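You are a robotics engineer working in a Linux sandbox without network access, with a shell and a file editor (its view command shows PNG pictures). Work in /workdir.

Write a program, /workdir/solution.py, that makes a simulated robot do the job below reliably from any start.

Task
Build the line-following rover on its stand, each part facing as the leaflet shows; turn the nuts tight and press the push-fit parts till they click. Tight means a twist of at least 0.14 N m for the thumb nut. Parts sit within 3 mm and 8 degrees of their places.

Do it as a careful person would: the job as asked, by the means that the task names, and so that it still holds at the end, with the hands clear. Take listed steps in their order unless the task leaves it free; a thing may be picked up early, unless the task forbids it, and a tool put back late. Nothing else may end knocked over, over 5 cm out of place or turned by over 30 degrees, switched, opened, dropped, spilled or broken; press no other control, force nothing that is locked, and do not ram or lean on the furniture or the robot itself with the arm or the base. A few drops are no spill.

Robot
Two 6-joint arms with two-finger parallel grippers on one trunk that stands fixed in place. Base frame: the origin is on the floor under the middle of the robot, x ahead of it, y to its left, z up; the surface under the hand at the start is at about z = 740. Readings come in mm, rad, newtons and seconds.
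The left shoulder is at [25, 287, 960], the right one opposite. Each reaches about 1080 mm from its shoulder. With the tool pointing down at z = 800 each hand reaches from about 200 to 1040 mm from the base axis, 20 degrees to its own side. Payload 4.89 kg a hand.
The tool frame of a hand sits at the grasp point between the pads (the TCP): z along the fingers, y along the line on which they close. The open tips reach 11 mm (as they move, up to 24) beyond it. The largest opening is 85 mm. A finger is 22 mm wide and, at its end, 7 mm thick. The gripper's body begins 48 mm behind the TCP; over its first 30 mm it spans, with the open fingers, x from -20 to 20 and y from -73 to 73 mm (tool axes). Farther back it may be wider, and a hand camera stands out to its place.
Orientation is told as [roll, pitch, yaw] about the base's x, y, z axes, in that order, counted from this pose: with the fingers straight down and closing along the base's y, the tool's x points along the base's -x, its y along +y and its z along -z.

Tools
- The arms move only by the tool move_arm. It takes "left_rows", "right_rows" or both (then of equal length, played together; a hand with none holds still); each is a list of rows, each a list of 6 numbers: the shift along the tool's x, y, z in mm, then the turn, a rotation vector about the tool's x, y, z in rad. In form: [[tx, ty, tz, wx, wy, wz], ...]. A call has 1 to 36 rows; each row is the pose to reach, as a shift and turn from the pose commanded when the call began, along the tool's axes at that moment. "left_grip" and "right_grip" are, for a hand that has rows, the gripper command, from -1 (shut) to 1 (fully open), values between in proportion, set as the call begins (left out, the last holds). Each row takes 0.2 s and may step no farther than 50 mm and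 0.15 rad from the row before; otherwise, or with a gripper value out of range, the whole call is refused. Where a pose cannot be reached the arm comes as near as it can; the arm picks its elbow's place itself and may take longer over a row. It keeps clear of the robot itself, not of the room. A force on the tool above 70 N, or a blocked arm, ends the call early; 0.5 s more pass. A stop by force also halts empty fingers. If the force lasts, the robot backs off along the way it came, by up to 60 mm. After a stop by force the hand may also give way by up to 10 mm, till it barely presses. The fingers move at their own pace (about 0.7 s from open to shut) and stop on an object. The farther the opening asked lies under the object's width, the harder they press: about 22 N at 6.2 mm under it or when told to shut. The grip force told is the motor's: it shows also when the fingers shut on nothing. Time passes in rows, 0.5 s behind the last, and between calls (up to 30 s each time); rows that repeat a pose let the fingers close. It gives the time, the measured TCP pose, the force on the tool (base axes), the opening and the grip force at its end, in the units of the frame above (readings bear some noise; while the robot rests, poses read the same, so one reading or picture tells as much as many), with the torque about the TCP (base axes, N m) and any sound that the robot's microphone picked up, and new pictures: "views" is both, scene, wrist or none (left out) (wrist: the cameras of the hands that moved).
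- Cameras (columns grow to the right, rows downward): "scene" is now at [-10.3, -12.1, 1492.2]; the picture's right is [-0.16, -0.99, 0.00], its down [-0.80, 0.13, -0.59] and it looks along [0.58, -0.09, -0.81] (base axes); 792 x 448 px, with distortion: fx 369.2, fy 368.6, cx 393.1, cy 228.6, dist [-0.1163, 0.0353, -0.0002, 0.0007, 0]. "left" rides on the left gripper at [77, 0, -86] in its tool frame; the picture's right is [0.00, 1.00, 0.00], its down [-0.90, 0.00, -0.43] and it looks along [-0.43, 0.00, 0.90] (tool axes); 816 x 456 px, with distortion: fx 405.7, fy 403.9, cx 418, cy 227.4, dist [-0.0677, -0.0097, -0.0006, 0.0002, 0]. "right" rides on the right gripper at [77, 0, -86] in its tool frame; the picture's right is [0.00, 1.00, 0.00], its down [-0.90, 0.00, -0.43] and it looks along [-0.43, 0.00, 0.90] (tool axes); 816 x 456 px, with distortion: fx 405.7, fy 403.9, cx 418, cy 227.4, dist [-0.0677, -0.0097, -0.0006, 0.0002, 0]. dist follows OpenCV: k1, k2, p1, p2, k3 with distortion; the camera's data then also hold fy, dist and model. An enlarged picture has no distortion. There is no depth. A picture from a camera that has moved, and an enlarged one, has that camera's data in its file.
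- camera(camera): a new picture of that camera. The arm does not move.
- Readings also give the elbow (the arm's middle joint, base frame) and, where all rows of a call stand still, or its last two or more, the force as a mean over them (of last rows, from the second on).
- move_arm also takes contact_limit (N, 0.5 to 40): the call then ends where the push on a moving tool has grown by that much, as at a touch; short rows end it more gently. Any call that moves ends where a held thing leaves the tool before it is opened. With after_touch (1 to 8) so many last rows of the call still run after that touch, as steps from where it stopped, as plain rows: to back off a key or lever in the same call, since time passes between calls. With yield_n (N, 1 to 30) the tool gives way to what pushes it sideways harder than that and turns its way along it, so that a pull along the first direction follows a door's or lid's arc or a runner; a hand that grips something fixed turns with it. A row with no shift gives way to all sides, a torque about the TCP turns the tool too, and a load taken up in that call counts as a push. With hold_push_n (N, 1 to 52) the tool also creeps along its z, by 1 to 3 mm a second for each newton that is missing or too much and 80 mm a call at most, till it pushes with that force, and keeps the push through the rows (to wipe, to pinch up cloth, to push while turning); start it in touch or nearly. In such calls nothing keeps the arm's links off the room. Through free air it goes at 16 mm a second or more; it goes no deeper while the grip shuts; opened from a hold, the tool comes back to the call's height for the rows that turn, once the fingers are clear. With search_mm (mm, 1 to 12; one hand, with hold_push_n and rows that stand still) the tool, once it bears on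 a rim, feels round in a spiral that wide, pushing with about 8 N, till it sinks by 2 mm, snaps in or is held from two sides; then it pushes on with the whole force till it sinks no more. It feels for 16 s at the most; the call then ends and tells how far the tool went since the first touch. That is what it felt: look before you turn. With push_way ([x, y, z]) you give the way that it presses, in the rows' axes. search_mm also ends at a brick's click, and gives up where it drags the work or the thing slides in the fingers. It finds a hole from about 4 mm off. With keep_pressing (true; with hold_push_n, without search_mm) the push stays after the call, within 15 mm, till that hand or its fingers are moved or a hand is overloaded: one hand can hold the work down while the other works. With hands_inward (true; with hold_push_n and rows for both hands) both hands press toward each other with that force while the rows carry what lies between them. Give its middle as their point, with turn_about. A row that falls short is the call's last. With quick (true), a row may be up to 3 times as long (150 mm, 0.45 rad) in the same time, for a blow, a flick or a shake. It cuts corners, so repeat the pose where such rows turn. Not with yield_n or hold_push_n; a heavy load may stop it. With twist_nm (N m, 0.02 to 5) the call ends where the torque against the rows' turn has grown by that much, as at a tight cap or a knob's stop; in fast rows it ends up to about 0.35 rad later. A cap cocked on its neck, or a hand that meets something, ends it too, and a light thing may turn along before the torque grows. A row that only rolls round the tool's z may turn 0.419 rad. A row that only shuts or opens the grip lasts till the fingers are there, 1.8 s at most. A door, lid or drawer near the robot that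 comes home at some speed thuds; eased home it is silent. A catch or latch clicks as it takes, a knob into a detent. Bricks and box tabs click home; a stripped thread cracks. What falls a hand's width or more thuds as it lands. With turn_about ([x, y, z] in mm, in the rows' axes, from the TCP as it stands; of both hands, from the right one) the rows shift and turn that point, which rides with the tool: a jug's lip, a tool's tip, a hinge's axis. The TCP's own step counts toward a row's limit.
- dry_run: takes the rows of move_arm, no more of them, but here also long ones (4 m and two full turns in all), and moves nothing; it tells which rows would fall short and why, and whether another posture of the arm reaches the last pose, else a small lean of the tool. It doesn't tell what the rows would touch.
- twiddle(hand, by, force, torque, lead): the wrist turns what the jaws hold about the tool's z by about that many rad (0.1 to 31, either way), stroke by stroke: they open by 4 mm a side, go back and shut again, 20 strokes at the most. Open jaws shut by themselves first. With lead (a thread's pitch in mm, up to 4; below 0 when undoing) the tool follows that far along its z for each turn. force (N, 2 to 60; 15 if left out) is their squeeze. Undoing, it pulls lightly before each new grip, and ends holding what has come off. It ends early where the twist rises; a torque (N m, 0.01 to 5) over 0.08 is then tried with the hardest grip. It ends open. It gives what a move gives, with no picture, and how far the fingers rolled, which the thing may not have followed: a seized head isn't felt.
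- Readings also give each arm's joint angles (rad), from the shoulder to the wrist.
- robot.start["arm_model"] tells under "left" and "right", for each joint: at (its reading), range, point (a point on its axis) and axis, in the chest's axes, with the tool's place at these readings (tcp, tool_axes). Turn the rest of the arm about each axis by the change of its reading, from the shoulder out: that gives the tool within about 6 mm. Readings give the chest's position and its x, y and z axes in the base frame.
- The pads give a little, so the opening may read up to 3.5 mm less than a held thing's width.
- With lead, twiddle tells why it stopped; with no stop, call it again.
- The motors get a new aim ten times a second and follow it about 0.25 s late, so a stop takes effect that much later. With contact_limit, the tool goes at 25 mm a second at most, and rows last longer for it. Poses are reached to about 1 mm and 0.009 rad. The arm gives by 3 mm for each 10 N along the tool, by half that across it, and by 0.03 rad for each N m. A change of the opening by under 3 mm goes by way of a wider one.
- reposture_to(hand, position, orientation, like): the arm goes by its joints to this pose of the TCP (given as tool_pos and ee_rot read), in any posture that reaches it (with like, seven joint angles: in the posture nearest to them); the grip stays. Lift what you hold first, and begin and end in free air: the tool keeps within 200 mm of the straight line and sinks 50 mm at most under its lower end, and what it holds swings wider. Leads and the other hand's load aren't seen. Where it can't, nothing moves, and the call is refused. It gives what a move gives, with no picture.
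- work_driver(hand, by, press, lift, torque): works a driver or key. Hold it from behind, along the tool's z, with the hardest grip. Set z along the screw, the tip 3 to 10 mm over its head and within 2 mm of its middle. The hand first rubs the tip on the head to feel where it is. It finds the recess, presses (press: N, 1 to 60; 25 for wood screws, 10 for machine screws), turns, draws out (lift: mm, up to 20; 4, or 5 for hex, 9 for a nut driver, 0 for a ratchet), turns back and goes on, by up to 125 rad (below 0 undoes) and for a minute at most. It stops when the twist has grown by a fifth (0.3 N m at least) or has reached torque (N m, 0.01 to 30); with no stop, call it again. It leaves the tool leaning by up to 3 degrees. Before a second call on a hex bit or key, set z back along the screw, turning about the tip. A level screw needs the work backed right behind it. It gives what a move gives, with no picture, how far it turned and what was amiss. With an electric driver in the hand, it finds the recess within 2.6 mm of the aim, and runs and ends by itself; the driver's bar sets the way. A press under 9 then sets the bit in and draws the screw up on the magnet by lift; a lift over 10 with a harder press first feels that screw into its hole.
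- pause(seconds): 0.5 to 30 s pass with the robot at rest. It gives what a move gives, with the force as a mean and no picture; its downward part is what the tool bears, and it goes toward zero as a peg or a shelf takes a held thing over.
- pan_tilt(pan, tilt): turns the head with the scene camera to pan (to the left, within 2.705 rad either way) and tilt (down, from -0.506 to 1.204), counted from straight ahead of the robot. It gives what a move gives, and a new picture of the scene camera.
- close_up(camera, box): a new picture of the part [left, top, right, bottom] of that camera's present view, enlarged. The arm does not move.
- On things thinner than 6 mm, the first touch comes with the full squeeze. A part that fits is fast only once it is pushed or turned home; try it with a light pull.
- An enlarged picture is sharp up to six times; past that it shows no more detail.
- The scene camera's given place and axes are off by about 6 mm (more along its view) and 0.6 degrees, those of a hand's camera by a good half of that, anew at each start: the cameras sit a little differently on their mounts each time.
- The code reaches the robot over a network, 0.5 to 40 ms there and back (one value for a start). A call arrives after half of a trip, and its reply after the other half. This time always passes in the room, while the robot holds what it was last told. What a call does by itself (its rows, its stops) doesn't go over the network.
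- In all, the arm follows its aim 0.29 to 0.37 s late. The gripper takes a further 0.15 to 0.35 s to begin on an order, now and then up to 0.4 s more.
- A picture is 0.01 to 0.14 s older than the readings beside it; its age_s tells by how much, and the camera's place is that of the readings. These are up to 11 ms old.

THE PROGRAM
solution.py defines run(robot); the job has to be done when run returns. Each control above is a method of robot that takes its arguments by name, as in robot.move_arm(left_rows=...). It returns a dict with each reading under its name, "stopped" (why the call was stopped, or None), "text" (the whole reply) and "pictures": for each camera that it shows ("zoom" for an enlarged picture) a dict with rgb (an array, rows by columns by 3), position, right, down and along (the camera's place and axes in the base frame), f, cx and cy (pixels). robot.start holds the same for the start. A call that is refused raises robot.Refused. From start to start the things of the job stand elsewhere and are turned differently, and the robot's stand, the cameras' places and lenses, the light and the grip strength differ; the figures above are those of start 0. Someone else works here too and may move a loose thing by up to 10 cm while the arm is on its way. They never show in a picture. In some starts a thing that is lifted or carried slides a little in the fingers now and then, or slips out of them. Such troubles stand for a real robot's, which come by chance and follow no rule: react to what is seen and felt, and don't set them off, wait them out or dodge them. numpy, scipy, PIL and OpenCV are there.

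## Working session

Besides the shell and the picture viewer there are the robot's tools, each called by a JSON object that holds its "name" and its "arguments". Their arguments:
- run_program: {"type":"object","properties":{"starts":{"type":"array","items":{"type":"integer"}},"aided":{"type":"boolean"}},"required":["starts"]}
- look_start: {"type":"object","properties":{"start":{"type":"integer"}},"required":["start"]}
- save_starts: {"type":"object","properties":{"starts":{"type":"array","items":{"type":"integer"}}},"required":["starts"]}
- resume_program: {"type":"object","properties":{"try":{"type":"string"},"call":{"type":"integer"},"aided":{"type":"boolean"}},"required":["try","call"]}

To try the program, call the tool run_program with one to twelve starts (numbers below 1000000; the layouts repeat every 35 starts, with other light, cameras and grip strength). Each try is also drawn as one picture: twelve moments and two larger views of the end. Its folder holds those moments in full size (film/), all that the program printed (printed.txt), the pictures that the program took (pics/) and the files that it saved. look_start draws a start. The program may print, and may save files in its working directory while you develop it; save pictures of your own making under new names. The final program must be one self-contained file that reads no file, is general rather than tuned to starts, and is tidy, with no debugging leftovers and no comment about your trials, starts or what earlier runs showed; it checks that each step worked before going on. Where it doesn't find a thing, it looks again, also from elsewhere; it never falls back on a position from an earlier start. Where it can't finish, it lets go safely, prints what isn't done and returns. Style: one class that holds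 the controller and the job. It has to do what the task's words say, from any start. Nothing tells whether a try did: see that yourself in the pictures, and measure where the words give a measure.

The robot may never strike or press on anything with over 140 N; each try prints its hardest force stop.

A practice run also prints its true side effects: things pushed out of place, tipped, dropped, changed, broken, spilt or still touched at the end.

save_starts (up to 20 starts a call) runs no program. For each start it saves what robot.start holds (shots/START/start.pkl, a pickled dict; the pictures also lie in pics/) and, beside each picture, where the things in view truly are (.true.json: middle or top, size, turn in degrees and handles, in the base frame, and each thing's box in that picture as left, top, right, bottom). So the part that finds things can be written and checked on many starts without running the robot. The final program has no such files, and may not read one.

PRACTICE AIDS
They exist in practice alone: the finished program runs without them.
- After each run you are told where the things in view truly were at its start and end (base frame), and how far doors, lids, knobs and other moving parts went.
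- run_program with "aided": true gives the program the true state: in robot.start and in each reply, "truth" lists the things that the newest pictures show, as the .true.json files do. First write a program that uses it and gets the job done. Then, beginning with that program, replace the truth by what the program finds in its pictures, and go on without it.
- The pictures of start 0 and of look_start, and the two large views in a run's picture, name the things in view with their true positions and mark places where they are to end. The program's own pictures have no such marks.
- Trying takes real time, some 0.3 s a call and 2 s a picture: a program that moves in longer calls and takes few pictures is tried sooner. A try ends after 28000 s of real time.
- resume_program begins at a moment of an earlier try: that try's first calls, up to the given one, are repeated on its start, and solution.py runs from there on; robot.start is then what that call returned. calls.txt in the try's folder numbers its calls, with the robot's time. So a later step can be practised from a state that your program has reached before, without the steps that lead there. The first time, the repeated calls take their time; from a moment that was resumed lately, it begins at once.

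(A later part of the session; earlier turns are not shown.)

```bash
cd /workdir && sed -n 520,1058p src/f_job.py
```

```text
    # ------------------------------------------------------------ planning

    def hardship(self, hand, tool, opening, cloud, way_in=(0, 0, 0)):
        """What it costs in room and reach to work at a tool pose that is reached from above or along `way_in`."""
        before = shifted(tool, -np.array(way_in))
        behind = [tool @ pose(-far * Z) for far in (28, 55)]
        room = 4.0 * all(reachable(hand, p) for p in (tool, behind[1], shifted(before, 20 * Z)))
        for place in [tool] + [before] * bool(np.any(way_in)) + behind:
            room = room if room < ROOM else clearance(hand, place, opening, cloud, self.table, most=room, least=ROOM)
        if room < ROOM:
            return np.inf
        stance = posture(hand, tool)
        failures = sum(h == hand and (gap(p, tool) < np.array([65, 0.2])).all() for h, p in self.mishaps)
        return (3 * (1 - room / 4) ** 2 + max(1 - stance.spare / 70, 0) + max(abs(stance.roll) - 2.2, 0)
                + 0.001 * np.hypot(*(tool[:2, 3] - SHOULDER[:2] * (1, -SIDE[hand]))) + 2 * failures)

    def plan(self, part, things, goals, way_in=(0, 0, 0), play=4.5, awkward=False):
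        """The best way to take a loose part from among some things and bring it to one of its goals, or None.

        `goals` gives for a grip the (cost, pose) pairs of where the part may go.
        """
        if (part.kind.name, awkward) not in self.grips:
            self.grips[part.kind.name, awkward] = grips(part.kind, awkward)
        places, cloud, options = np.array(look_alikes(part.kind, part.pose)), self.obstacles(things), []
        for grip in self.grips[part.kind.name, awkward]:
            tools = places @ grip.tool
            costs = 1.5 * lean_of(tools) ** 2 + 2 * slope_of(tools)
            takes = [(costs[i] + more, (places[i], min(grip.width + spread, OPEN)))
                     for i in np.nonzero((lean_of(tools) < 1.1) & (slope_of(tools) < 0.55))[0]
                     for spread, more in ((13, 0), (7, 0.6), (4, 1.8))]
            ends = takes and goals(grip)
            if ends:
                least = sum(min(cost for cost, _ in pairs) for pairs in (takes, ends))
                options += [(grip.cost + least, Record(hand=hand, grip=grip, takes=takes, ends=ends, least=least))
                            for hand in SIDE]

        def extra(plan):
            hand, grip = plan.hand, plan.grip
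            cost, take = cheapest(plan.takes, lambda take: self.hardship(
                hand, take[0] @ grip.tool, (grip.width, take[1]), cloud))
            if take is None:
                return np.inf
            plan.place, plan.opening = take
            more, plan.goal = cheapest(plan.ends, lambda goal: self.hardship(
                hand, goal @ grip.tool, (grip.width, grip.width + play), cloud, way_in))
            return cost + more - plan.least

        return cheapest(options, extra, patience=60)[1]

    def plan_seating(self, part, step, things):
        """The best way to carry a part straight to its seat, or None."""
        base = self.bases[step.on].pose
        seats = base @ np.array(look_alikes(step.kind, step.pose))

        def goals(grip):
            tools = seats @ grip.tool
            outward = (unit((tools - self.chassis)[:, :3, 3] * (1, 1, 0)) * tools[:, :3, 0]).sum(1)
            costs = 3 * lean_of(tools) + 0.15 * (1 + outward)
            upright = (lean_of(tools) < step.kind.lean) & (slope_of(tools) < 0.05)
            return list(zip(costs[upright], seats[upright]))

        return self.plan(part, things, goals, base[:3, :3] @ step.way * (step.kind.engage + 6))

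    def free_spots(self, part, avoid):
        """Level places with room for a part and the fingers.

        First come the roomy ones that are near, that both hands reach well and that are far from the table's edge.
        """
        grid = self.relief(self.known(part), apply(self.chassis, (10, 0, 0)), (200, 400))
        tops = grid[..., 2].astype(np.float32)

        def disc(radius):
            return cv2.getStructuringElement(cv2.MORPH_ELLIPSE, (2 * int(radius / 6) + 1,) * 2)

        cramped, found = np.clip(cv2.dilate(tops, disc(95)) - tops - 12, 0, 20), []
        remote = (np.hypot(grid[..., 0] - SHOULDER[0], np.abs(grid[..., 1]) - SHOULDER[1])
                  + 0.5 * np.linalg.norm(grid - part.pose[:3, 3], axis=2)
                  + 3 * np.maximum(self.chassis[0, 3] - 70 - grid[..., 0], 0))
        for margin in (30, 15):
            room = disc(size_of(part.body) + margin)
            level = (cv2.dilate(tops, room) - cv2.erode(tops, room) < 2) & (tops < self.table + 10)
            level[:len(room) // 2] = False
            costs = remote + 10 * (30 - margin) + 12 * cramped
            found += [(cost, place) for cost, place in zip(costs[level], grid[level])
                      if all(np.hypot(*(place - other)[:2]) > 90 for other in avoid)]
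        kept = []
        for _, place in sorted(found, key=lambda pair: pair[0]):
            if len(kept) < 8 and all(np.linalg.norm(place - other) > 60 for other in kept):
                kept.append(place)
        return kept

    def plan_relay(self, part, things, avoid, awkward):
        """The best way to put a part down in a free place, as nearly upright as can be, or None."""
        stands = [pose(place + 3 * Z, turn(Z * yaw)) for place in self.free_spots(part, avoid)
                  for yaw in (0, np.pi / 2, -np.pi / 2, np.pi)]
        ups, rests = [(0, up) for up in part.kind.rests] + [(20, part.pose[2, :3])] * awkward, []
        for cost, up in ups:
            axes = between(up, Z)
            upset, height = np.arccos(np.clip(up[2], -1, 1)), lowest(part.body, axes)
            rests += [(cost + 6 * upset + 0.03 * height, place)
                      for place in look_alikes(part.kind, pose(height * Z, axes), np.pi / 4)]
        costs, places = (np.array(column) for column in zip(*rests))

        def goals(grip):
            tools = places @ grip.tool
            totals = costs + lean_of(tools) ** 2 + 4 * slope_of(tools)
            fit = np.nonzero((slope_of(tools) < (0.55 if awkward else 0.05)) & (lean_of(tools) < 0.95))[0]
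            return [(totals[i] + 0.06 * rank, stand @ places[i])
                    for i in fit[np.argsort(totals[fit])[:4 if awkward else 2]] for rank, stand in enumerate(stands)]

        return self.plan(part, things, goals, play=10, awkward=awkward)

    def plan_prod(self, step, things):
        """The best hand and pose for pressing on a part in its seat with the shut finger tips, or None."""
        way, place, cloud = self.way(step), self.seat_of(step), self.obstacles(things)
        spot = place[:3, 3] + way * (step.kind.body.skin @ (way @ place[:3, :3])).min()
        options = []
        for hand, yaw, lean in itertools.product(SIDE, np.arange(8) * np.pi / 4, (0, 0.3, -0.3)):
            axes = self.chassis[:3, :3] @ downward(yaw, lean)
            ahead, across, along = way @ axes
            if along > 0.25 and abs(across) < 0.05:
                contact = np.array([11 * np.sign(ahead) * (lean != 0), 0, tip(0)])
                options.append((abs(lean), (hand, pose(spot - axes @ contact, axes))))
        return cheapest(options, lambda option: self.hardship(
            option[0], shifted(option[1], -3 * way), (0, 0), cloud, way * 12))[1]

    def plan_push(self, part, cloud, way, length):
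        """The cost of pushing a part along a level way with the shut finger tips, and the hand and its first pose."""
        own = self.obstacles([part])
        low, high = own.mins[2], own.maxes[2]

        def room(push):
            tips = np.r_[part.pose[:2, 3], push.height + 11 * np.sin(abs(push.lean))]
            tool = pose(tips, push.axes) @ pose(-tip(0) * Z)
            while nearest(gripper(0, 0), tool, own, 3, 2) < 2:
                tool = shifted(tool, -1.5 * way)
            push.start = tool
            return max(self.hardship(push.hand, shifted(tool, way * length * share), (0, 0), cloud)
                       for share in (0, 0.5, 1))

        heading = np.arctan2(way[1], way[0])
        return cheapest([(abs(lean) + 0.1 * (height - low),
                          Record(hand=hand, axes=downward(heading + yaw, lean), lean=lean, height=height))
                         for hand in SIDE for yaw in np.arange(4) * np.pi / 2 for lean in (0, 0.4, -0.4, 0.8, -0.8)
                         for height in np.linspace(low + 0.5, high - 3, 3)], room)

    def plan_shove(self, part, things, avoid):
        """The best way to push a part that no hand can take to where one can, or None."""
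        cloud, options = self.obstacles(things), []
        touching = min(nearest(part.body.solids, shifted(part.pose, 2 * Z), cloud, 0), 0)
        for length, heading in itertools.product((35, 15), np.arange(16) * np.pi / 8):
            way = turn(Z * heading) @ X
            places = [shifted(part.pose, way * far + 2 * Z) for far in range(length, 0, -5)]
            free = all(nearest(part.body.solids, place, cloud, 0) > touching - 0.5 for place in places)
            if free and (way[0] > -0.1 or places[0][0, 3] > self.chassis[0, 3] - 150):
                cost = -cloud.query(places[0][:3, 3] + 30 * Z)[0] / 20
                options.append((cost, Record(way=way, length=length)))

        def extra(shove):
            cost, shove.push = self.plan_push(part, cloud, shove.way, shove.length + 3)
            there = thing(part.kind, shifted(part.pose, shove.way * shove.length))
            return cost / 10 + (0 if cost == np.inf or self.plan_relay(there, things, avoid, False) else 20)

        return cheapest(options, extra, patience=12)[1]

    def in_the_way(self, part, hand, tool, way_in, opening, load=None):
        """The other loose parts that a hand, or its load, would touch at a tool pose or before it."""
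        return [t for t in self.loose if t is not part and any(
            clearance(hand, p, opening, self.obstacles([t]), -np.inf, load, 4) < ROOM
            for p in (tool, shifted(tool, -way_in)))]

    # ------------------------------------------------------------ handling

    def holding(self, hand):
        return self.load is not None and abs(self.width(hand) - self.load.grip.width + 0.8) < 3

    def dropped(self, hand):
        return self.load is not None and not self.holding(hand)

    def grasp(self, part, plan):
        """Closes the fingers on a part as planned. False if it has been moved, or if the fingers don't get it."""
        hand, grip = plan.hand, plan.grip
        self.use(hand)
        if not self.travel(hand, plan.place @ grip.tool @ pose(-55 * Z), plan.opening):
            return False
        view = self.look(hand, part.pose[:3, 3], 1.2 * size_of(part.body) + 10, self.screens(part))
        place = refine(part.body, plan.place, part.views[-2:] + [view], (1.5, 0.8))[0]
        fit = rate(part.body, place, [view], 0.6)
        if fit.share < min(FAINT, part.share - FOUND) and fit.amount > 30:
            return False
        goal = nearest_alike(part.kind, place, plan.place) @ grip.tool
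        down = all(self.move(hand, goal @ pose(-far * Z), stride=8, contact_limit=5) for far in (32, 0))
        if (down and self.home_in(hand, goal, 0.8)) or gap(self.tool(hand), goal)[0] < 2:
            self.stay(hand, 1, 0)
            held = inverse(self.tool(hand)) @ goal @ inverse(grip.tool)
            held[1, 3] = inverse(grip.tool)[1, 3]
            self.load = Record(kind=part.kind, body=part.body, grip=grip, pose=held)
            if self.holding(hand):
                self.forget(part)
                return True
            self.load = None
            self.stay(hand, 1, plan.opening)
        self.mishaps.append((hand, goal))
        self.back_off(hand)
        part.misses += 1
        if part.misses > 1 and part.share < LIKELY:
            self.dismiss(part)
        return False

    def lift(self, hand):
        """Raises the held part, first drawing it out from under anything that is over it."""
        start, cloud = self.tool(hand), self.obstacles()

        def room(shift):
            return clearance(hand, shifted(start, shift), (self.width(hand),) * 2, cloud, -np.inf, self.load, 0.5)

        def free(aside):
            shifts = [aside / 2] + [aside + height * Z for height in range(0, 61, 5)]
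            return all(room(shift + 2 * Z) > least for shift in shifts)

        least = min(room(0 * Z), room(2 * Z), 0) - 1
        asides = [turn(Z * k * np.pi / 6) @ X * far for far in (5, 10, 18, 28) for k in range(12)]
        if not free(0 * Z) and (aside := next(filter(free, asides), None)) is not None:
            self.move(hand, shifted(start, aside + 2 * Z), stride=4, contact_limit=6)
        self.draw(hand, Z)

    def draw(self, hand, way):
        self.move(hand, shifted(self.tool(hand), 25 * way), stride=10, contact_limit=12)

    def let_go(self, hand, play):
        """Opens the fingers a little and draws the hand back. Gives the part, now loose, where it was last felt."""
        part, width = thing(self.load.kind, self.tool(hand) @ self.load.pose), self.load.grip.width
        self.load = None
        self.loose.append(part)
        self.stay(hand, 1, min(width + play, OPEN))
        self.back_off(hand)
        return part

    def lose(self, hand):
        """Takes note that the part has slipped out of the fingers."""
        self.astray.append(thing(self.load.kind, self.tool(hand) @ self.load.pose))
        self.load = None
        self.back_off(hand, 25)

    def put_down(self, hand, place):
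        """Sets the held part down at a pose, or failing that, right below where it is."""
        goal = place @ inverse(self.load.pose)
        if self.holding(hand) and self.travel(hand, shifted(goal, 20 * Z)):
            self.move(hand, shifted(goal, -4 * Z), stride=3, contact_limit=3)
        elif self.holding(hand):
            here = self.tool(hand)
            self.move(hand, shifted(here, (self.table - here[2, 3]) * Z), stride=5, contact_limit=3)
        if self.holding(hand):
            self.let_go(hand, 10)
        else:
            self.lose(hand)

    def put_aside(self, hand):
        """Sets the held part down in a free place, turned as it is."""
        part = thing(self.load.kind, self.tool(hand) @ self.load.pose)
        axes, cloud = part.pose[:3, :3], self.obstacles()
        places = [pose(spot + Z * lowest(part.body, axes), axes) for spot in self.free_spots(part, ())]
        self.put_down(hand, min(places, default=part.pose, key=lambda place: self.hardship(
            hand, shifted(place, 3 * Z) @ inverse(self.load.pose), (self.width(hand), self.width(hand) + 10), cloud)))

    def aim(self, hand, step, place):
        """Finds the held part and its base in one view. Gives the tool's pose for the part's place on that base."""
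        load, base = self.load, self.bases[step.on]
        view = self.look(hand, apply(self.tool(hand), load.pose[:3, 3]), max(45, 0.8 * size_of(load.body)),
                         [t for t in self.bases.values() if t is not base])
        belief = stiffness((0.6, 0.15, 0.6), (0.01, 0.03, 0.01), view.tool[:3, :3])
        fit = fitted(load.body, view.tool @ load.pose, [view], (2, 1.2, 0.7), belief)
        belief = stiffness((8, 0.15, 8), (0.01, 0.3, 0.01), view.tool[:3, :3])
        slid = fitted(load.body, view.tool @ load.pose, [view], (9, 5, 2.5, 1.2, 0.7), belief)
        if slid.total > fit.total + 0.1 * fit.amount:
            fit = slid
        load.pose = inverse(view.tool) @ nearest_alike(load.kind, fit.pose, view.tool @ load.pose)
        self.track(base, [view], thing(load.kind, fit.pose))
        return base.pose @ place @ inverse(load.pose)

    def short(self, hand, step):
        """How far the held part is felt to be from home."""
        return (self.seat_of(step) - self.tool(hand) @ self.load.pose)[:3, 3] @ self.way(step)

    def insert(self, hand, step, place):
        """Feels the held part past the rim of its seat, given on its base. False if it won't go in.

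        A wheel that misses its shaft is hardly felt, for the rover slides in its stand; so that takes another look.
        """
        part, goal = step.kind, self.aim(hand, step, place)
        way, owed = self.way(step), self.owed
        depth, enough, most = (7, 4, 2.7) if part is WHEEL else (3.5, 2, 5.5)
        for peck in range(10):
            aside = turn(way * 2.4 * peck) @ np.cross(way, X) * 0.45 * np.sqrt(peck)
            if self.short(hand, step) < part.engage + 1:
                self.nudge(hand, way * (self.short(hand, step) - part.engage - 2))
            self.home_in(hand, shifted(goal, aside - way * (part.engage + 2)), 0.35)
            self.advance(hand, way, self.short(hand, step) - part.engage + depth, most)
            if self.dropped(hand) or self.owed > owed:
                break
            if part is WHEEL:
                goal = self.aim(hand, step, place)
            if self.owed < owed or self.short(hand, step) < part.engage - enough:
                return True
        return False

    def tighten(self, hand, step):
        """Turns the held nut, which sits on its stud, until the twist says that it is tight."""
        nut = apply(self.tool(hand), self.load.pose[:3, 3])
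        place = np.r_[nut[:2], self.seat_of(step)[2, 3] + 0.7 + tip(self.load.grip.width)]
        self.stay(hand, 1, self.load.grip.width + 8)
        for _ in range(6):
            axes = self.tool(hand)[:3, :3]
            self.home_in(hand, pose(place, between(axes[:, 2], -Z) @ axes), 0.5)
            self.state = self.robot.twiddle(hand=hand, by=25, lead=0.05, torque=TIGHT)
            self.listen()
            if 'torque asked for' in self.state['text']:
                self.owed -= 1
                break

    def seat(self, hand, step, place):
        """Takes the held part to its seat, given on its base, and puts it in. True if it is then fast there."""
        part, base = step.kind, self.bases[step.on]
        for attempt in range(3):
            hover = shifted(base.pose @ place @ inverse(self.load.pose), -self.way(step) * (part.engage + 8))
            if self.dropped(hand) or self.owed > due(part):
                break
            arrived = self.move(hand, hover, stride=8) if attempt else self.travel(hand, hover)
            if not arrived or self.dropped(hand):
                break
            if self.insert(hand, step, place):
                return self.finish(hand, step)
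        if self.holding(hand):
            self.mishaps.append((hand, hover))
            self.move(hand, shifted(self.tool(hand), -10 * self.way(step)), stride=5)
            self.put_aside(hand)
        else:
            self.lose(hand)
        return False

    def finish(self, hand, step):
        """Takes the held part, which is past its seat's rim, home and lets it go. True if it is then fast there.

        A wheel is let go just short of home and prodded, for in a firm grip it would lever its motor out.
        """
        part, way = step.kind, self.way(step)
        if part.push and self.owed > 0:
            self.advance(hand, way, self.short(hand, step) + (-3 if part is WHEEL else 6), part.push)
        elif not part.push:
            self.advance(hand, way, self.short(hand, step) + 2, 5 if part is NUT else 8)
        if part is NUT and self.holding(hand):
            self.tighten(hand, step)
        felt_home = self.holding(hand) and not due(part) and self.short(hand, step) < 2.5
        part = self.let_go(hand, 10 if part is NUT else 4.5)
        self.stay(hand, 1, OPEN)
        view = self.look(hand, part.pose[:3, 3], 1.2 * size_of(part.body) + 20, self.bases.values())
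        return self.secure(part, step, [view], -0.05 if felt_home else FAINT)

    def prod(self, step, part):
        """Presses the part of a step home with the shut finger tips."""
        plan, way = self.plan_prod(step, self.known(part)), self.way(step)
        if plan:
            hand, before = plan[0], shifted(plan[1], -15 * way)
            self.use(hand)
            self.stay(hand, 1, 0)
            if self.travel(hand, before):
                self.advance(hand, way, 21, step.kind.push)
                self.move(hand, before, stride=10)
                self.back_off(hand)

    def refasten(self, steps, middle, part, due):
        """Presses the parts of some steps home, nearest to a point first, while over `due` clicks are lacking."""
        for step in sorted(steps, key=lambda s: (s.kind is WHEEL, np.linalg.norm(self.seat_of(s)[:3, 3] - middle))):
            if step.kind.push and self.owed > due:
                self.prod(step, part)

    def secure(self, part, step, views, least=FAINT):
        """Checks that a part is fast and sits true in its seat, pressing home what lacks its click. True if so."""
        base, middle = self.bases[step.on], self.seat_of(step)[:3, 3]
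        for pressed in range(3):
            self.track(base, views, part)
            sight = between(Z, middle - views[0].eye)
            belief = stiffness((2, 2, 0.15 if len(views) < 2 else 2), 0.05, sight)
            fit = fitted(part.body, self.seat_of(step), views, (3, 1.5, 0.8), belief)
            shift, angle = difference(part.kind, fit.pose, self.seat_of(step))
            there = fit.share > least
            if there and shift < 2.4 and angle < 0.11 and (self.owed <= 0 or (pressed > 1 and part.kind.push)):
                return self.accept(part, step, fit.pose)
            if pressed == 2 or not ((self.popped or part.kind.push) and (there or self.owed <= 0 or not pressed)):
                break
            self.refasten([step] + (self.done if self.popped else []), middle, part, 0)
            views = []
            for _ in range(2):
                self.look_anew(hand_for(middle), middle, 1.2 * size_of(part.body) + 20, views, without=part)
        return part.kind.push > 0 and self.owed <= 0 and self.accept(part, step, self.seat_of(step))

    def accept(self, part, step, place):
        """Counts a part to the rover."""
        self.forget(part)
        if step.kind is DECK:
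            self.bases['deck'] = thing(DECK, pose(place[:3, 3], between(place[:3, 2], Z) @ place[:3, :3]))
        else:
            base = self.bases[step.on]
            base.body = shape(base.body.solids + moved(part.body.solids, step.pose), base.body.spacing)
        return True

    def relay(self, part, avoid):
        """Moves a loose part to a free place. False if no hand can take it."""
        things = self.known(part)
        plan = self.plan_relay(part, things, avoid, False) or self.plan_relay(part, things, avoid, True)
        if plan and self.grasp(part, plan):
            self.lift(plan.hand)
            self.put_down(plan.hand, shifted(plan.goal, -3 * Z))
        return plan is not None

    def shove(self, part, avoid):
        """Pushes a loose part to where there is more room. False if no hand can."""
        plan = self.plan_shove(part, self.known(part), avoid)
        if plan is None:
            return False
        hand, start = plan.push.hand, plan.push.start
        self.use(hand)
        if self.travel(hand, start @ pose(-40 * Z), 0):
            if self.move(hand, start, stride=5, contact_limit=4):
                self.move(hand, shifted(start, plan.way * (plan.length + 3)), stride=2, contact_limit=8)
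                part.pose = shifted(part.pose, (self.tool(hand) - start)[:3, 3] * (1, 1, 0))
                self.nudge(hand, -2 * plan.way)
            self.mishaps.append((hand, start))
            self.back_off(hand)
        return True

    # ------------------------------------------------------------ building

    def seat_of(self, step):
        return self.bases[step.on].pose @ step.pose

    def way(self, step):
        return self.bases[step.on].pose[:3, :3] @ step.way

    def entered(self, part, step):
        """Whether a part is in its seat at least part of the way."""
        offset, way = (self.seat_of(step) - part.pose)[:3, 3], self.way(step)
        return (np.linalg.norm(np.cross(offset, way)) < 4 and offset @ way < max(step.kind.engage - 1, 4)
                and difference(part.kind, part.pose, self.seat_of(step))[1] < 0.3)

    def make_way(self, part, step, plan):
        """Moves what keeps a part from going straight to its seat: a thing in the way, or the part itself.

        The plan, if any, takes no heed of loose things. False if nothing needs to be moved.
        """
        at_seat = []
        at_part = sorted((t for t in self.loose if t is not part and gap(t.pose, part.pose)[0] < size_of(t.body) + 90),
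                         key=lambda t: gap(t.pose, part.pose)[0])
        if plan:
            hand, grip, way = plan.hand, plan.grip, self.way(step)
            at_part = self.in_the_way(part, hand, plan.place @ grip.tool, 0 * Z, (grip.width, plan.opening))
            at_seat = self.in_the_way(part, hand, plan.goal @ grip.tool, way * (step.kind.engage + 6),
                                      (grip.width, grip.width + 4.5), thing(part.kind, inverse(grip.tool)))
            if part.kind is WHEEL and (prod := self.plan_prod(step, self.fixed())):
                at_seat += self.in_the_way(part, *prod, 20 * way, (0, 10))
            if not at_seat + at_part:
                return False
        avoid = [self.seat_of(step)[:3, 3], part.pose[:3, 3]]
        for shift, others in ((self.relay, at_seat or [part] + at_part), (self.shove, at_seat or [part])):
            for other in others:
                if (other is not part and not self.confirm(other)) or shift(other, avoid):
                    return True
        raise RuntimeError(f'no hand finds a way to take the {part.kind.name}')

    def work_on(self, part, step):
        """Brings a part that has just been located nearer to being fitted. True once it is."""
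        entered = self.entered(part, step)
        if entered and self.secure(part, step, part.views):
            return True
        plan = self.plan_seating(part, step, self.known(part)) or self.plan_seating(part, step, self.fixed())
        if self.make_way(part, step, plan) or not self.grasp(part, plan):
            return False
        if entered and not part.kind.push:
            self.advance(plan.hand, self.way(step), 4, 5)
            if self.short(plan.hand, step) < step.kind.engage - 2:
                return self.finish(plan.hand, step)
        self.owed = due(step.kind)
        if entered:
            self.draw(plan.hand, -self.way(step))
        else:
            self.lift(plan.hand)
        return self.seat(plan.hand, step, inverse(self.bases[step.on].pose) @ plan.goal)

    def do(self, step):
        """Does one step of the leaflet, starting afresh whenever something goes amiss."""
        middle, untouched = self.seat_of(step)[:3, 3], list(self.loose)
        self.owed, self.popped = due(step.kind), False
        self.mishaps, self.phantoms = [], []
        if step.kind in SHINY and self.done[-1].kind is not step.kind:
            self.fill_album()
        for _ in range(ATTEMPTS):
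            self.refasten(self.done, middle, None, due(step.kind))
            while self.astray:
                part = self.astray.pop()
                if self.missing(part.kind):
                    self.hunt(part.kind, part.pose[:3, 3])
            if all(t.kind is not step.kind for t in self.loose):
                self.phantoms = []
                for doubtful in [t for t in self.loose if t.share < LIKELY]:
                    self.confirm(doubtful)
                self.hunt(step.kind, middle)
            part = min((t for t in self.loose if t.kind is step.kind), default=None,
                       key=lambda t: (any(t is u for u in untouched), np.linalg.norm(t.pose[:3, 3] - middle)))
            if part is None:
                break
            if self.confirm(part) and self.work_on(part, step):
                return True
        return False

    def withdraw(self):
        """Sets down what a hand may still hold and takes both hands clear."""
        for hand in SIDE:
            if self.holding(hand):
                self.put_aside(hand)
        self.load = None
        for hand in SIDE:
            self.park(hand)

    def build(self):
        try:
            self.survey()
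            while self.to_do and self.do(self.to_do[0]):
                self.done.append(self.to_do.pop(0))
        except (RuntimeError, self.robot.Refused) as error:
            print('Stopped:', error)
        try:
            self.withdraw()
        except (RuntimeError, self.robot.Refused) as error:
            print('The hands are not clear:', error)
        print('Not done: ' + ', '.join(step.kind.name for step in self.to_do) if self.to_do else 'The rover is built.')


def run(robot):
    RoverBuilder(robot).build()
```

```bash
cd /workdir && cat src/c_parts.py src/b_shape.py
```

```text
# ---------------------------------------------------------------- the kit
# Every part is described as it sits on the finished rover: x to the back, y to the left, z up.

UP, ALL_WAYS = [Z], [Z, -Z, X, -X, Y, -Y]
HALF_TURN = {name: pose(axes=turn(np.pi * axis)) for name, axis in zip('xyz', (X, Y, Z))}


def hold(centre, across, width, face, depth, aside=np.zeros(3)):
    """A way to grip: its middle, the line of closing, the width and the size of the face that the pads may touch.

    The fingers point at a spot `aside` from the middle, and at best their tips go `depth` past it.
    """
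    lines = [np.linspace(-size / 2, size / 2, 11 if size else 1) for size in face]
    return Record(centre=centre + aside, across=across, width=width, depth=depth,
                  touch=np.array(list(itertools.product(*lines))) - aside)


def kind(name, solids, rests, holds=(), colour='any', spin=None, flip=None, engage=0.0, push=0.0, lean=0.55,
         spacing=2.0):
    """A sort of thing.

    It may rest with any of `rests` pointing up, looks the same when turned about axis `spin` or by half a turn
    about axis `flip`, first meets its seat `engage` short of home, and goes home with a force of `push` while the
    gripper leans by `lean` at most.
    """
    bulk = max(solids, key=lambda solid: solid.half.prod())
    return Record(name=name, body=shape(solids, spacing), core=0.7 * skin([bulk], 2 * spacing) + 0.3 * bulk.centre,
                  rests=[unit(up) for up in rests], holds=holds, colour=COLOUR[colour], spin=spin,
                  flips=[pose()] + ([HALF_TURN[flip]] if flip else []), engage=engage, push=push, lean=lean)


def motor(colour, side):
    solids = [box(colour, (-6, 0, 0), (43.6, 21.6, 22.1), 1), box('metal', (21.8, 0, 0), (12, 21.4, 22.2), 1.3),
              box('white', (-6.1, 0, 11.1), (36.1, 13, 0.1)), rod('brass', (11.9, side * 13.5, 0), 1, 8.8, 5.4),
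              rod('metal', (11.9, side * 19.8, 0), 1, 4.95, 18, 0.5)]
    holds = [hold((x, 0, 0), Y, 21.6, (22, 0, 19), 2) for x in (-7.5, -15)]
    holds += [hold((-7.5, 0, 0), Z, 22, (22, 18, 0), 2), hold((0, 0, 0), X, 55.6, (0, 18, 19), 2)]
    return kind(colour + ' motor', solids, [Z, -Z, X, -X, side * Y, (0.4, -side * 0.9, 0)], holds, colour,
                engage=5, push=22)


RED_MOTOR, BLUE_MOTOR = motor('red', 1), motor('blue', -1)
WHEEL = kind('wheel', [rod('black', (0, 0, 0), 1, 56.2, 18, 3.2), rod('yellow', (0, 9, 0), 1, 44.1, 0.1),
                       rod('yellow', (0, -9, 0), 1, 44.1, 0.1), rod('yellow', (0, 8, 0), 1, 14, 6),
                       rod('black', (0, 11, 0), 1, 5.6, 0.1)],
             [Z, Y, -Y], [hold((0, y, 0), X, 56, (0, 8, 0), 6) for y in (-3, 3)], 'yellow',
             spin=1, engage=12.6, push=4.5)
CELL = kind('cell', [rod('purple', (6.25, 0, 0), 0, 17.95, 52.5, 1.4), rod('red', (-25.75, 0, 0), 0, 17.95, 11.5, 1.4),
                     rod('metal', (32.5, 0, 0), 0, 13.8, 0.1), rod('metal', (-31.8, 0, 0), 0, 6, 0.6)],
            [Z, X, -X], [hold((x, 0, 0), Y, 18, (30, 0, 0), 4.5) for x in (0, 12, -12)], 'purple',
            spin=0, engage=14, push=27)
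SENSOR = kind('line sensor', [box('green', (0, 0, 0), (22, 16, 20.6), 2.1), rod('white', (0, 0, 10.7), 2, 5.85, 0.8)],
              ALL_WAYS, [hold((0, 0, 0), Y, 16, (18, 0, 17), 1), hold((0, 0, 0), X, 22, (0, 12, 17), 1),
                         hold((0, 0, 0.4), Z, 21, (4, 4, 0), 4)],
              'green', flip='z', engage=6, push=22)
SPACER = kind('spacer', [rod('white', (0, 0, 0), 2, 12, 29.7), rod('any', (0, 0, 14.85), 2, 5.65, 0.1),
                         rod('any', (0, 0, -14.85), 2, 5.65, 0.1)],
              [Z, X], [hold((0, 0, 5), Y, 12, (0, 0, 18), 4), hold((0, 0, -2), Y, 12, (0, 0, 24), 2)], 'white',
              spin=2, flip='x', engage=45, spacing=1.5)
DECK = kind('deck', [box('orange', (0, 0, -2), (99.8, 115.7, 4))]
            + frame('black', (20, 0, 2.95), (46.8, 56.7, 5.9), 2.5)
            + frame('black', (-36, 0, 5.9), (14.5, 24.7, 11.8), 2.4)
            + [rod('any', (x, side * y, 0), 2, 5.8, 0.1) for x, y in ((-38, 44), (38, 49)) for side in (1, -1)],
            UP, [hold((20, 0, 3), Y, 57, (40, 0, 6), 2), hold((-36, 0, 6), Y, 25, (14, 0, 12), 4),
                 hold((20, 0, 3), X, 47, (0, 40, 6), 2), hold((-36, 0, 6), X, 15, (0, 24, 12), 4)], 'orange',
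            engage=15, spacing=3.0)
NUT = kind('thumb nut', [rod('brass', (0, 0, 1.8), 2, 19.1, 9), rod('brass', (0, 0, -4.5), 2, 10.7, 3.6),
                         rod('any', (0, 0, 6.3), 2, 5.7, 0.1), rod('any', (0, 0, -6.3), 2, 5.7, 0.1)],
           [Z, -Z, X, (0.65, 0, 0.76)],
           [hold((0, 0, 1.8), Y, 21, (0, 0, 9), 0.5), hold((0, 0, 1.8), Y, 21, (0, 0, 9), 6, -9 * Z)],
           'brass', spin=2, engage=11, lean=0.05, spacing=1.5)
CONTROLLER = kind('controller', [box('teal', (0, 0, 0), (39.9, 49.7, 19.4), 2.2),
                                 box('white', (7, 0, 9.7), (13, 34, 0.1)), rod('green', (-11, 0, 10.2), 2, 7.7, 1)],
                  ALL_WAYS, [hold((0, 0, 0), Y, 50, (36, 0, 15), 1), hold((0, 0, 0), X, 40, (0, 46, 15), 1),
                             hold((0, 0, 0), Z, 19, (36, 46, 0), 1)], 'teal', engage=6, push=22)
SONAR = kind('sonar', [box('blue', (0, 0, 0), (12, 44, 25.2), 2), box('black', (0, 0, -18.7), (7.5, 17.8, 12.3), 0.6)]
             + [rod('metal', (-9.75, y, -0.15), 0, 16, 7.5, 0.5) for y in (12, -12)]
             + [rod('black', (-13.5, y, -0.15), 0, 12.2, 0.1) for y in (12, -12)],
             ALL_WAYS, [hold((0, 0, 0), Y, 44, (10, 0, 22), 3), hold((-3.75, 0, 0), X, 19.5, (0, 22, 8), 4)],
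             'blue', engage=12, push=22, lean=0.85)
MAST = kind('mast', [rod('metal', (0, 0, -33.5), 2, 8, 13, 0.6), rod('black', (0, 0, -3.7), 2, 13.6, 46.6, 0.8),
                     rod('amber', (0, 0, 27.2), 2, 21.8, 15.2, 0.7), rod('amber', (0, 0, 34.5), 2, 17.9, 11.5, 2.8)],
            [Z, (1, 0, -0.11)], [hold((0, 0, 27), Y, 22, (0, 0, 14), 6), hold((0, 0, 3), Y, 14, (0, 0, 24), 4)],
            'amber', spin=2, engage=12.5, push=22, lean=1.1)
SHINY = SPACER, NUT  # these take on the colours of what is near them

STUDS = [(-53, 44), (-53, -44), (23, 49), (23, -49)]
CHASSIS = kind('chassis', [box('metal', (0, 0, -1.5), (199.6, 115.4, 3)), rod('black', (80.1, 0, 6.3), 2, 15.6, 12.6),
                           rod('any', (80.1, 0, 12.6), 2, 8.6, 0.1), box('black', (-7, 0, 1), (72.5, 59.6, 2))]
               + [box('black', (x, 0, 7.85), (2.7, 59.6, 15.7)) for x in (-41.9, 27.9)]
               + [rod('metal', (x, y, 22.4), 2, 4.8, 44.8, 0.5) for x, y in STUDS]
               + [solid for side, colour in ((1, 'red'), (-1, 'blue')) for solid in
                  frame('black', (67.1, side * 43, 2.45), (62.8, 28.7, 4.9), 2.7)
                  + frame('black', (-83.1, side * 26, 2.95), (28.8, 22.8, 5.9), 2.7)
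                  + [box(colour, (67.1, side * 43, 0.1), (53.8, 19.8, 0.1))]
                  + [box('red', (-30.8, side * 17, 2.1), (12.3, 12.3, 0.1))]
                  + [box('black', (x, side * y, 5.6), (9.4, 2.65, 11.2)) for x in (-31, 17) for y in (6.1, 27.9)]],
               UP, colour='black', spacing=3.0)
STAND = kind('stand', [box('any', (0, 0, -30.5), (219, 150, 3)), box('any', (93, 0, -14.5), (23, 60, 29))]
             + [box('any', (x, side * y, -14.5), (23, 23, 29)) for x, y in ((-93, 38), (-17, 51)) for side in (1, -1)],
             UP, spacing=3.0)
TABLE_BELOW_CHASSIS = 32.0
# The room beside the work area that belongs to others: their spare parts, and their kits and leaflets.
KEEP_OUT = [kind('spares', [rod('white', (x, 500, -20), 2, size, 24) for x, size in ((-134, 64), (-48, 52), (42, 48))],
                 UP, spacing=3.0),
            kind('next places', [box('any', (300, 780, 98), (300, 300, 260)),
                                 box('any', (160, -720, -12), (260, 300, 40)),
                                 box('any', (500, -850, 98), (200, 300, 260))], UP, spacing=12.0)]


def board(side, fixtures):
    cradle = [box('wood', (55, -side * 89 + y, 4), (50, 3, 8)) for y in (13, -13)]
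    return kind('board', [box('wood', (0, 0, -4), (220, 260, 8))] + cradle + fixtures, UP, colour='wood', spacing=3.0)


BOARDS = {1: board(1, [rod('wood', (63, y, 5), 2, 4.5, 10) for y in (-26, 16, 58, 100)]
                   + [box('wood', (-52, y, 2), (40, 3, 4)) for y in (-25, -6, 30, 49)]),
          -1: board(-1, [rod('wood', (-7, -51, 6), 2, 19, 12), rod('any', (-7, -51, 12), 2, 9, 0.1),
                         box('wood', (-75, -51, 4), (15, 25, 8))])}
DECK_REST = kind('deck rest', [box('wood', (0, y, 0), (89.5, 9.6, 11.6)) for y in (30, -30)]
                 + [box('wood', (0, 0, -3.6), (11.6, 50.4, 4.4))], UP, colour='wood', flip='z', spacing=3.0)
LEAFLET = kind('leaflet', [box('white', (1.5, 0, 0), (3, 420, 297))], [(-0.5, 0, 0.866)], colour='white', spacing=4.0)


def seat(part, place, axes=np.eye(3), way=-Z, on='chassis'):
    """Where a part belongs on the chassis or on the deck, and the way it goes in."""
    return Record(kind=part, pose=pose(place, axes), way=way, on=on)


STEPS = ([seat(RED_MOTOR, (67.1, 43, 11.2)), seat(BLUE_MOTOR, (67.1, -43, 11.2)),
          seat(WHEEL, (79, 70.2, 11.2), turn(np.pi * Z), -Y), seat(WHEEL, (79, -70.2, 11.2), way=Y)]
         + [seat(CELL, (-7, y, 11)) for y in (17, -17)] + [seat(SENSOR, (-83.1, y, 10.1)) for y in (26, -26)]
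         + [seat(SPACER, (x, y, 15)) for x, y in STUDS] + [seat(DECK, (-15, 0, 34))]
         + [seat(NUT, (x, y, 40.3)) for x, y in STUDS]
         + [seat(CONTROLLER, (20, 0, 9.5), on='deck'), seat(SONAR, (-36, 0, 24.9), on='deck')]
         + [seat(MAST, (80.1, 0, 40))])


def due(part):
    """How many clicks or tight twists it takes to make a part fast."""
    return int(part.push > 0 or part is NUT)


def look_alikes(part, place, step=np.pi / 12):
    """All the poses in which the part is the same as at this one."""
    if part.spin is None:
        return [place @ flip for flip in part.flips]
    axis = np.eye(3)[part.spin]
    level = np.cross(Z, place[:3, part.spin]) @ place[:3, :3]
    if np.linalg.norm(level) > 0.05:
        place = place @ pose(axes=between(part.holds[0].across, level * np.sign(level @ part.holds[0].across + 1e-9)))
    return [place @ pose(axes=turn(axis * angle)) @ flip
            for flip in part.flips for angle in np.arange(0, 2 * np.pi - 1e-6, step)]


def difference(part, a, b):
    """Distance and angle between two poses of a part, its symmetry aside."""
    if part.spin is None:
        return min((gap(a @ flip, b) for flip in part.flips), key=lambda g: g[1])
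    along = max((a @ flip)[:3, part.spin] @ b[:3, part.spin] for flip in part.flips)
    return gap(a, b)[0], np.arccos(np.clip(along, -1, 1))


def nearest_alike(part, place, like):
    """The look-alike of a pose that is turned least from another."""
    place = max((place @ flip for flip in part.flips), key=lambda p: -gap(p, like)[1] if part.spin is None
                else p[:3, part.spin] @ like[:3, part.spin])
    if part.spin is None:
        return place
    return pose(place[:3, 3], between(like[:3, part.spin], place[:3, part.spin]) @ like[:3, :3])


def lowest(body, axes):
    """How far the body reaches below its origin when turned so."""
    return -(body.skin @ axes[2]).min()


def thing(part, place, share=1.0):
    """A thing of some kind at a pose in the room, and the share of evidence that there is for it."""
    return Record(kind=part, body=part.body, pose=place, share=share, misses=0)


def size_of(body):
    return np.linalg.norm(body.skin, axis=1).max()

# ---------------------------------------------------------------- shapes

COLOURS = ['any', 'red', 'blue', 'green', 'purple', 'orange', 'amber', 'yellow', 'teal', 'white', 'black', 'metal',
           'brass', 'wood', 'table']
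COLOUR = {name: i for i, name in enumerate(COLOURS)}


def box(colour, centre, size, rounding=0.0):
    return Record(colour=COLOUR[colour], centre=np.array(centre, float), half=np.array(size, float) / 2, axis=None,
                  rounding=rounding)


def rod(colour, centre, axis, diameter, length, rounding=0.0):
    half = np.full(3, diameter / 2)
    half[axis] = length / 2
    return Record(colour=COLOUR[colour], centre=np.array(centre, float), half=half, axis=axis, rounding=rounding)


def frame(colour, centre, size, wall):
    """The four walls of a socket."""
    (x, y, z), (a, b, h) = centre, size
    return ([box(colour, (x, y + s * (b - wall) / 2, z), (a, wall, h)) for s in (1, -1)]
            + [box(colour, (x + s * (a - wall) / 2, y, z), (wall, b, h)) for s in (1, -1)])


def edges_of(solid, spacing):
    """Rows of (point, tangent, the two faces' normals, rounding) along a solid's edges; a rod's side has no faces."""
    rows, axes, r = [], np.eye(3), solid.rounding
    flat = int(np.argmin(solid.half)) if solid.half.min() < 0.2 else None

    def along(k):
        n = max(2, int(2 * solid.half[k] / spacing + 0.5))
        return ((np.arange(n) + 0.5) / n * 2 - 1) * (solid.half[k] - r)

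    if solid.axis is None:
        for k, a, b in itertools.product(range(3), (1, -1), (1, -1)):
            i, j = (k + 1) % 3, (k + 2) % 3
            if k == flat or (i == flat and a < 0) or (j == flat and b < 0):
                continue
            n1, n2 = a * axes[i], b * axes[j]
            core = solid.centre + n1 * (solid.half[i] - r) + n2 * (solid.half[j] - r)
            rows += [np.r_[core + t * axes[k], axes[k], n1, n2, r] for t in along(k)]
        return rows
    k, i, j = solid.axis, (solid.axis + 1) % 3, (solid.axis + 2) % 3
    n = max(12, 4 * int(np.pi * solid.half[i] / spacing / 2 + 0.5))
    for end, angle in itertools.product((1,) if flat == k else (1, -1), (np.arange(n) + 0.5) * 2 * np.pi / n):
        out = np.cos(angle) * axes[i] + np.sin(angle) * axes[j]
        core = solid.centre + end * axes[k] * (solid.half[k] - r) + out * (solid.half[i] - r)
        rows.append(np.r_[core, np.cross(axes[k], out), end * axes[k], out, r])
    if flat != k:
        rows += [np.r_[solid.centre + t * axes[k], s * axes[k], np.zeros(6), solid.half[i]]
                 for s in (1, -1) for t in along(k)]
    return rows


def shape(solids, spacing=2.0):
    """A body made of axis-aligned boxes and rods."""
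    edges = [edges_of(solid, spacing) for solid in solids]
    centre, half = np.array([s.centre for s in solids]), np.array([s.half for s in solids])
    low, high = (centre - half).min(0), (centre + half).max(0)
    return Record(solids=solids, half=half, colour=np.array([s.colour for s in solids]),
                  spacing=spacing, skin=skin(solids, 1.5 * spacing),
                  edges=np.concatenate(edges), owner=np.repeat(np.arange(len(solids)), [len(e) for e in edges]),
                  low=low, high=high, corners=np.array(list(itertools.product(*zip(low, high)))))


def cast(body, origin, rays):
    """For each solid of the body and each ray, how far along the ray it is met (inf if not)."""
    rays = np.where(np.abs(rays) < 1e-9, 1e-9, rays).T
    origin = np.reshape(np.transpose(origin), (3, -1))
    slope = 1 / rays
    depth = np.empty((len(body.solids), rays.shape[1]))
    for n, solid in enumerate(body.solids):
        start = origin - solid.centre[:, None]
        if solid.axis is None:
            middle, reach = -start * slope, solid.half[:, None] * np.abs(slope)
            near, far = (middle - reach).max(0), (middle + reach).min(0)
        else:
            k, i, j = solid.axis, (solid.axis + 1) % 3, (solid.axis + 2) % 3
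            a, b = rays[i] ** 2 + rays[j] ** 2, start[i] * rays[i] + start[j] * rays[j]
            square = b * b - a * (start[i] ** 2 + start[j] ** 2 - solid.half[i] ** 2)
            root = np.sign(square) * np.sqrt(np.abs(square))
            middle, reach = -start[k] * slope[k], solid.half[k] * np.abs(slope[k])
            near, far = np.maximum((-b - root) / a, middle - reach), np.minimum((root - b) / a, middle + reach)
        depth[n] = np.where((near <= far) & (far > 0), near, np.inf)
    return depth


def outline(body, eye):
    """The edge points of a body that show from the eye, with outward directions and the colours on either side."""
    core, tangent, n1, n2, r = np.split(body.edges, [3, 6, 9, 12], axis=1)
    sight = unit(core - eye)
    facing1, facing2 = (n1 * sight).sum(1), (n2 * sight).sum(1)
    side = ~n1.any(1)
    crease = (facing1 < 0) & (facing2 < 0)
    out = unit(np.cross(tangent, sight))
    out *= np.where(((n1 + n2) * out).sum(1) < 0, -1, 1)[:, None]
    thin = body.half[body.owner].min(1) < 0.2
    out = np.where((thin & crease)[:, None], out * np.sign((np.where(
        body.half[body.owner].argmin(1)[:, None] == np.abs(n1).argmax(1)[:, None], n2, n1) * out).sum(1))[:, None], out)
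    points = core + r * np.where(crease[:, None], (n1 + n2) * np.sqrt(0.5), out)
    crease &= ~thin
    index = np.nonzero(side | (facing1 < 0) | (facing2 < 0))[0]
    offset = points[index] + 0.3 * out[index] * ~crease[index, None] - eye
    depth = cast(body, eye, unit(offset))
    depth[body.owner[index], np.arange(len(index))] = np.inf
    nearest, far = depth.min(0), np.linalg.norm(offset, axis=1)
    inner = body.colour[body.owner[index]]
    outer = np.where(crease[index], inner, np.where(np.isinf(nearest), 0, body.colour[depth.argmin(0)]))
    keep = (nearest > far - 0.6) & ((inner != outer) | (crease[index] & (nearest > far + 0.3)))
    index = index[keep]
    return Record(index=index, points=points[index], out=out[index], inner=inner[keep], outer=outer[keep],
                  crease=crease[index])


def skin(solids, spacing):
    """Points all over the surfaces of some solids."""
    points = []
    for solid in solids:
        lines = [np.linspace(-1, 1, int(2 * h / spacing) + 2) for h in solid.half]
        faces = [np.meshgrid(*[[-1, 1] if i == k else line for i, line in enumerate(lines)]) for k in range(3)]
        grid = np.concatenate([np.stack(face, -1).reshape(-1, 3) for face in faces])
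        if solid.axis is not None:
            across = np.arange(3) != solid.axis
            grid[:, across] = unit(grid[:, across]) * np.abs(grid[:, across]).max(1, keepdims=True)
        points.append(solid.centre + grid * solid.half)
    return np.concatenate(points)


def distance(solids, points):
    """How far each point lies outside the solids; inside it is negative."""
    nearest = np.full(len(points), np.inf)
    for solid in solids:
        offset = np.abs(points - solid.centre).T
        beyond = offset - solid.half[:, None]
        if solid.axis is not None:
            i, j = (solid.axis + 1) % 3, (solid.axis + 2) % 3
            beyond = np.stack([beyond[solid.axis], np.hypot(offset[i], offset[j]) - solid.half[i]])
        nearest = np.minimum(nearest, np.sqrt((np.maximum(beyond, 0) ** 2).sum(0)) + np.minimum(beyond.max(0), 0))
    return nearest


def moved(solids, place):
    """The same solids at a pose whose axes are square to theirs."""
    swap = np.abs(np.round(place[:3, :3]))
    return [Record(colour=s.colour, centre=apply(place, s.centre), half=swap @ s.half, rounding=s.rounding,
                   axis=None if s.axis is None else int(swap[:, s.axis].argmax())) for s in solids]
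```

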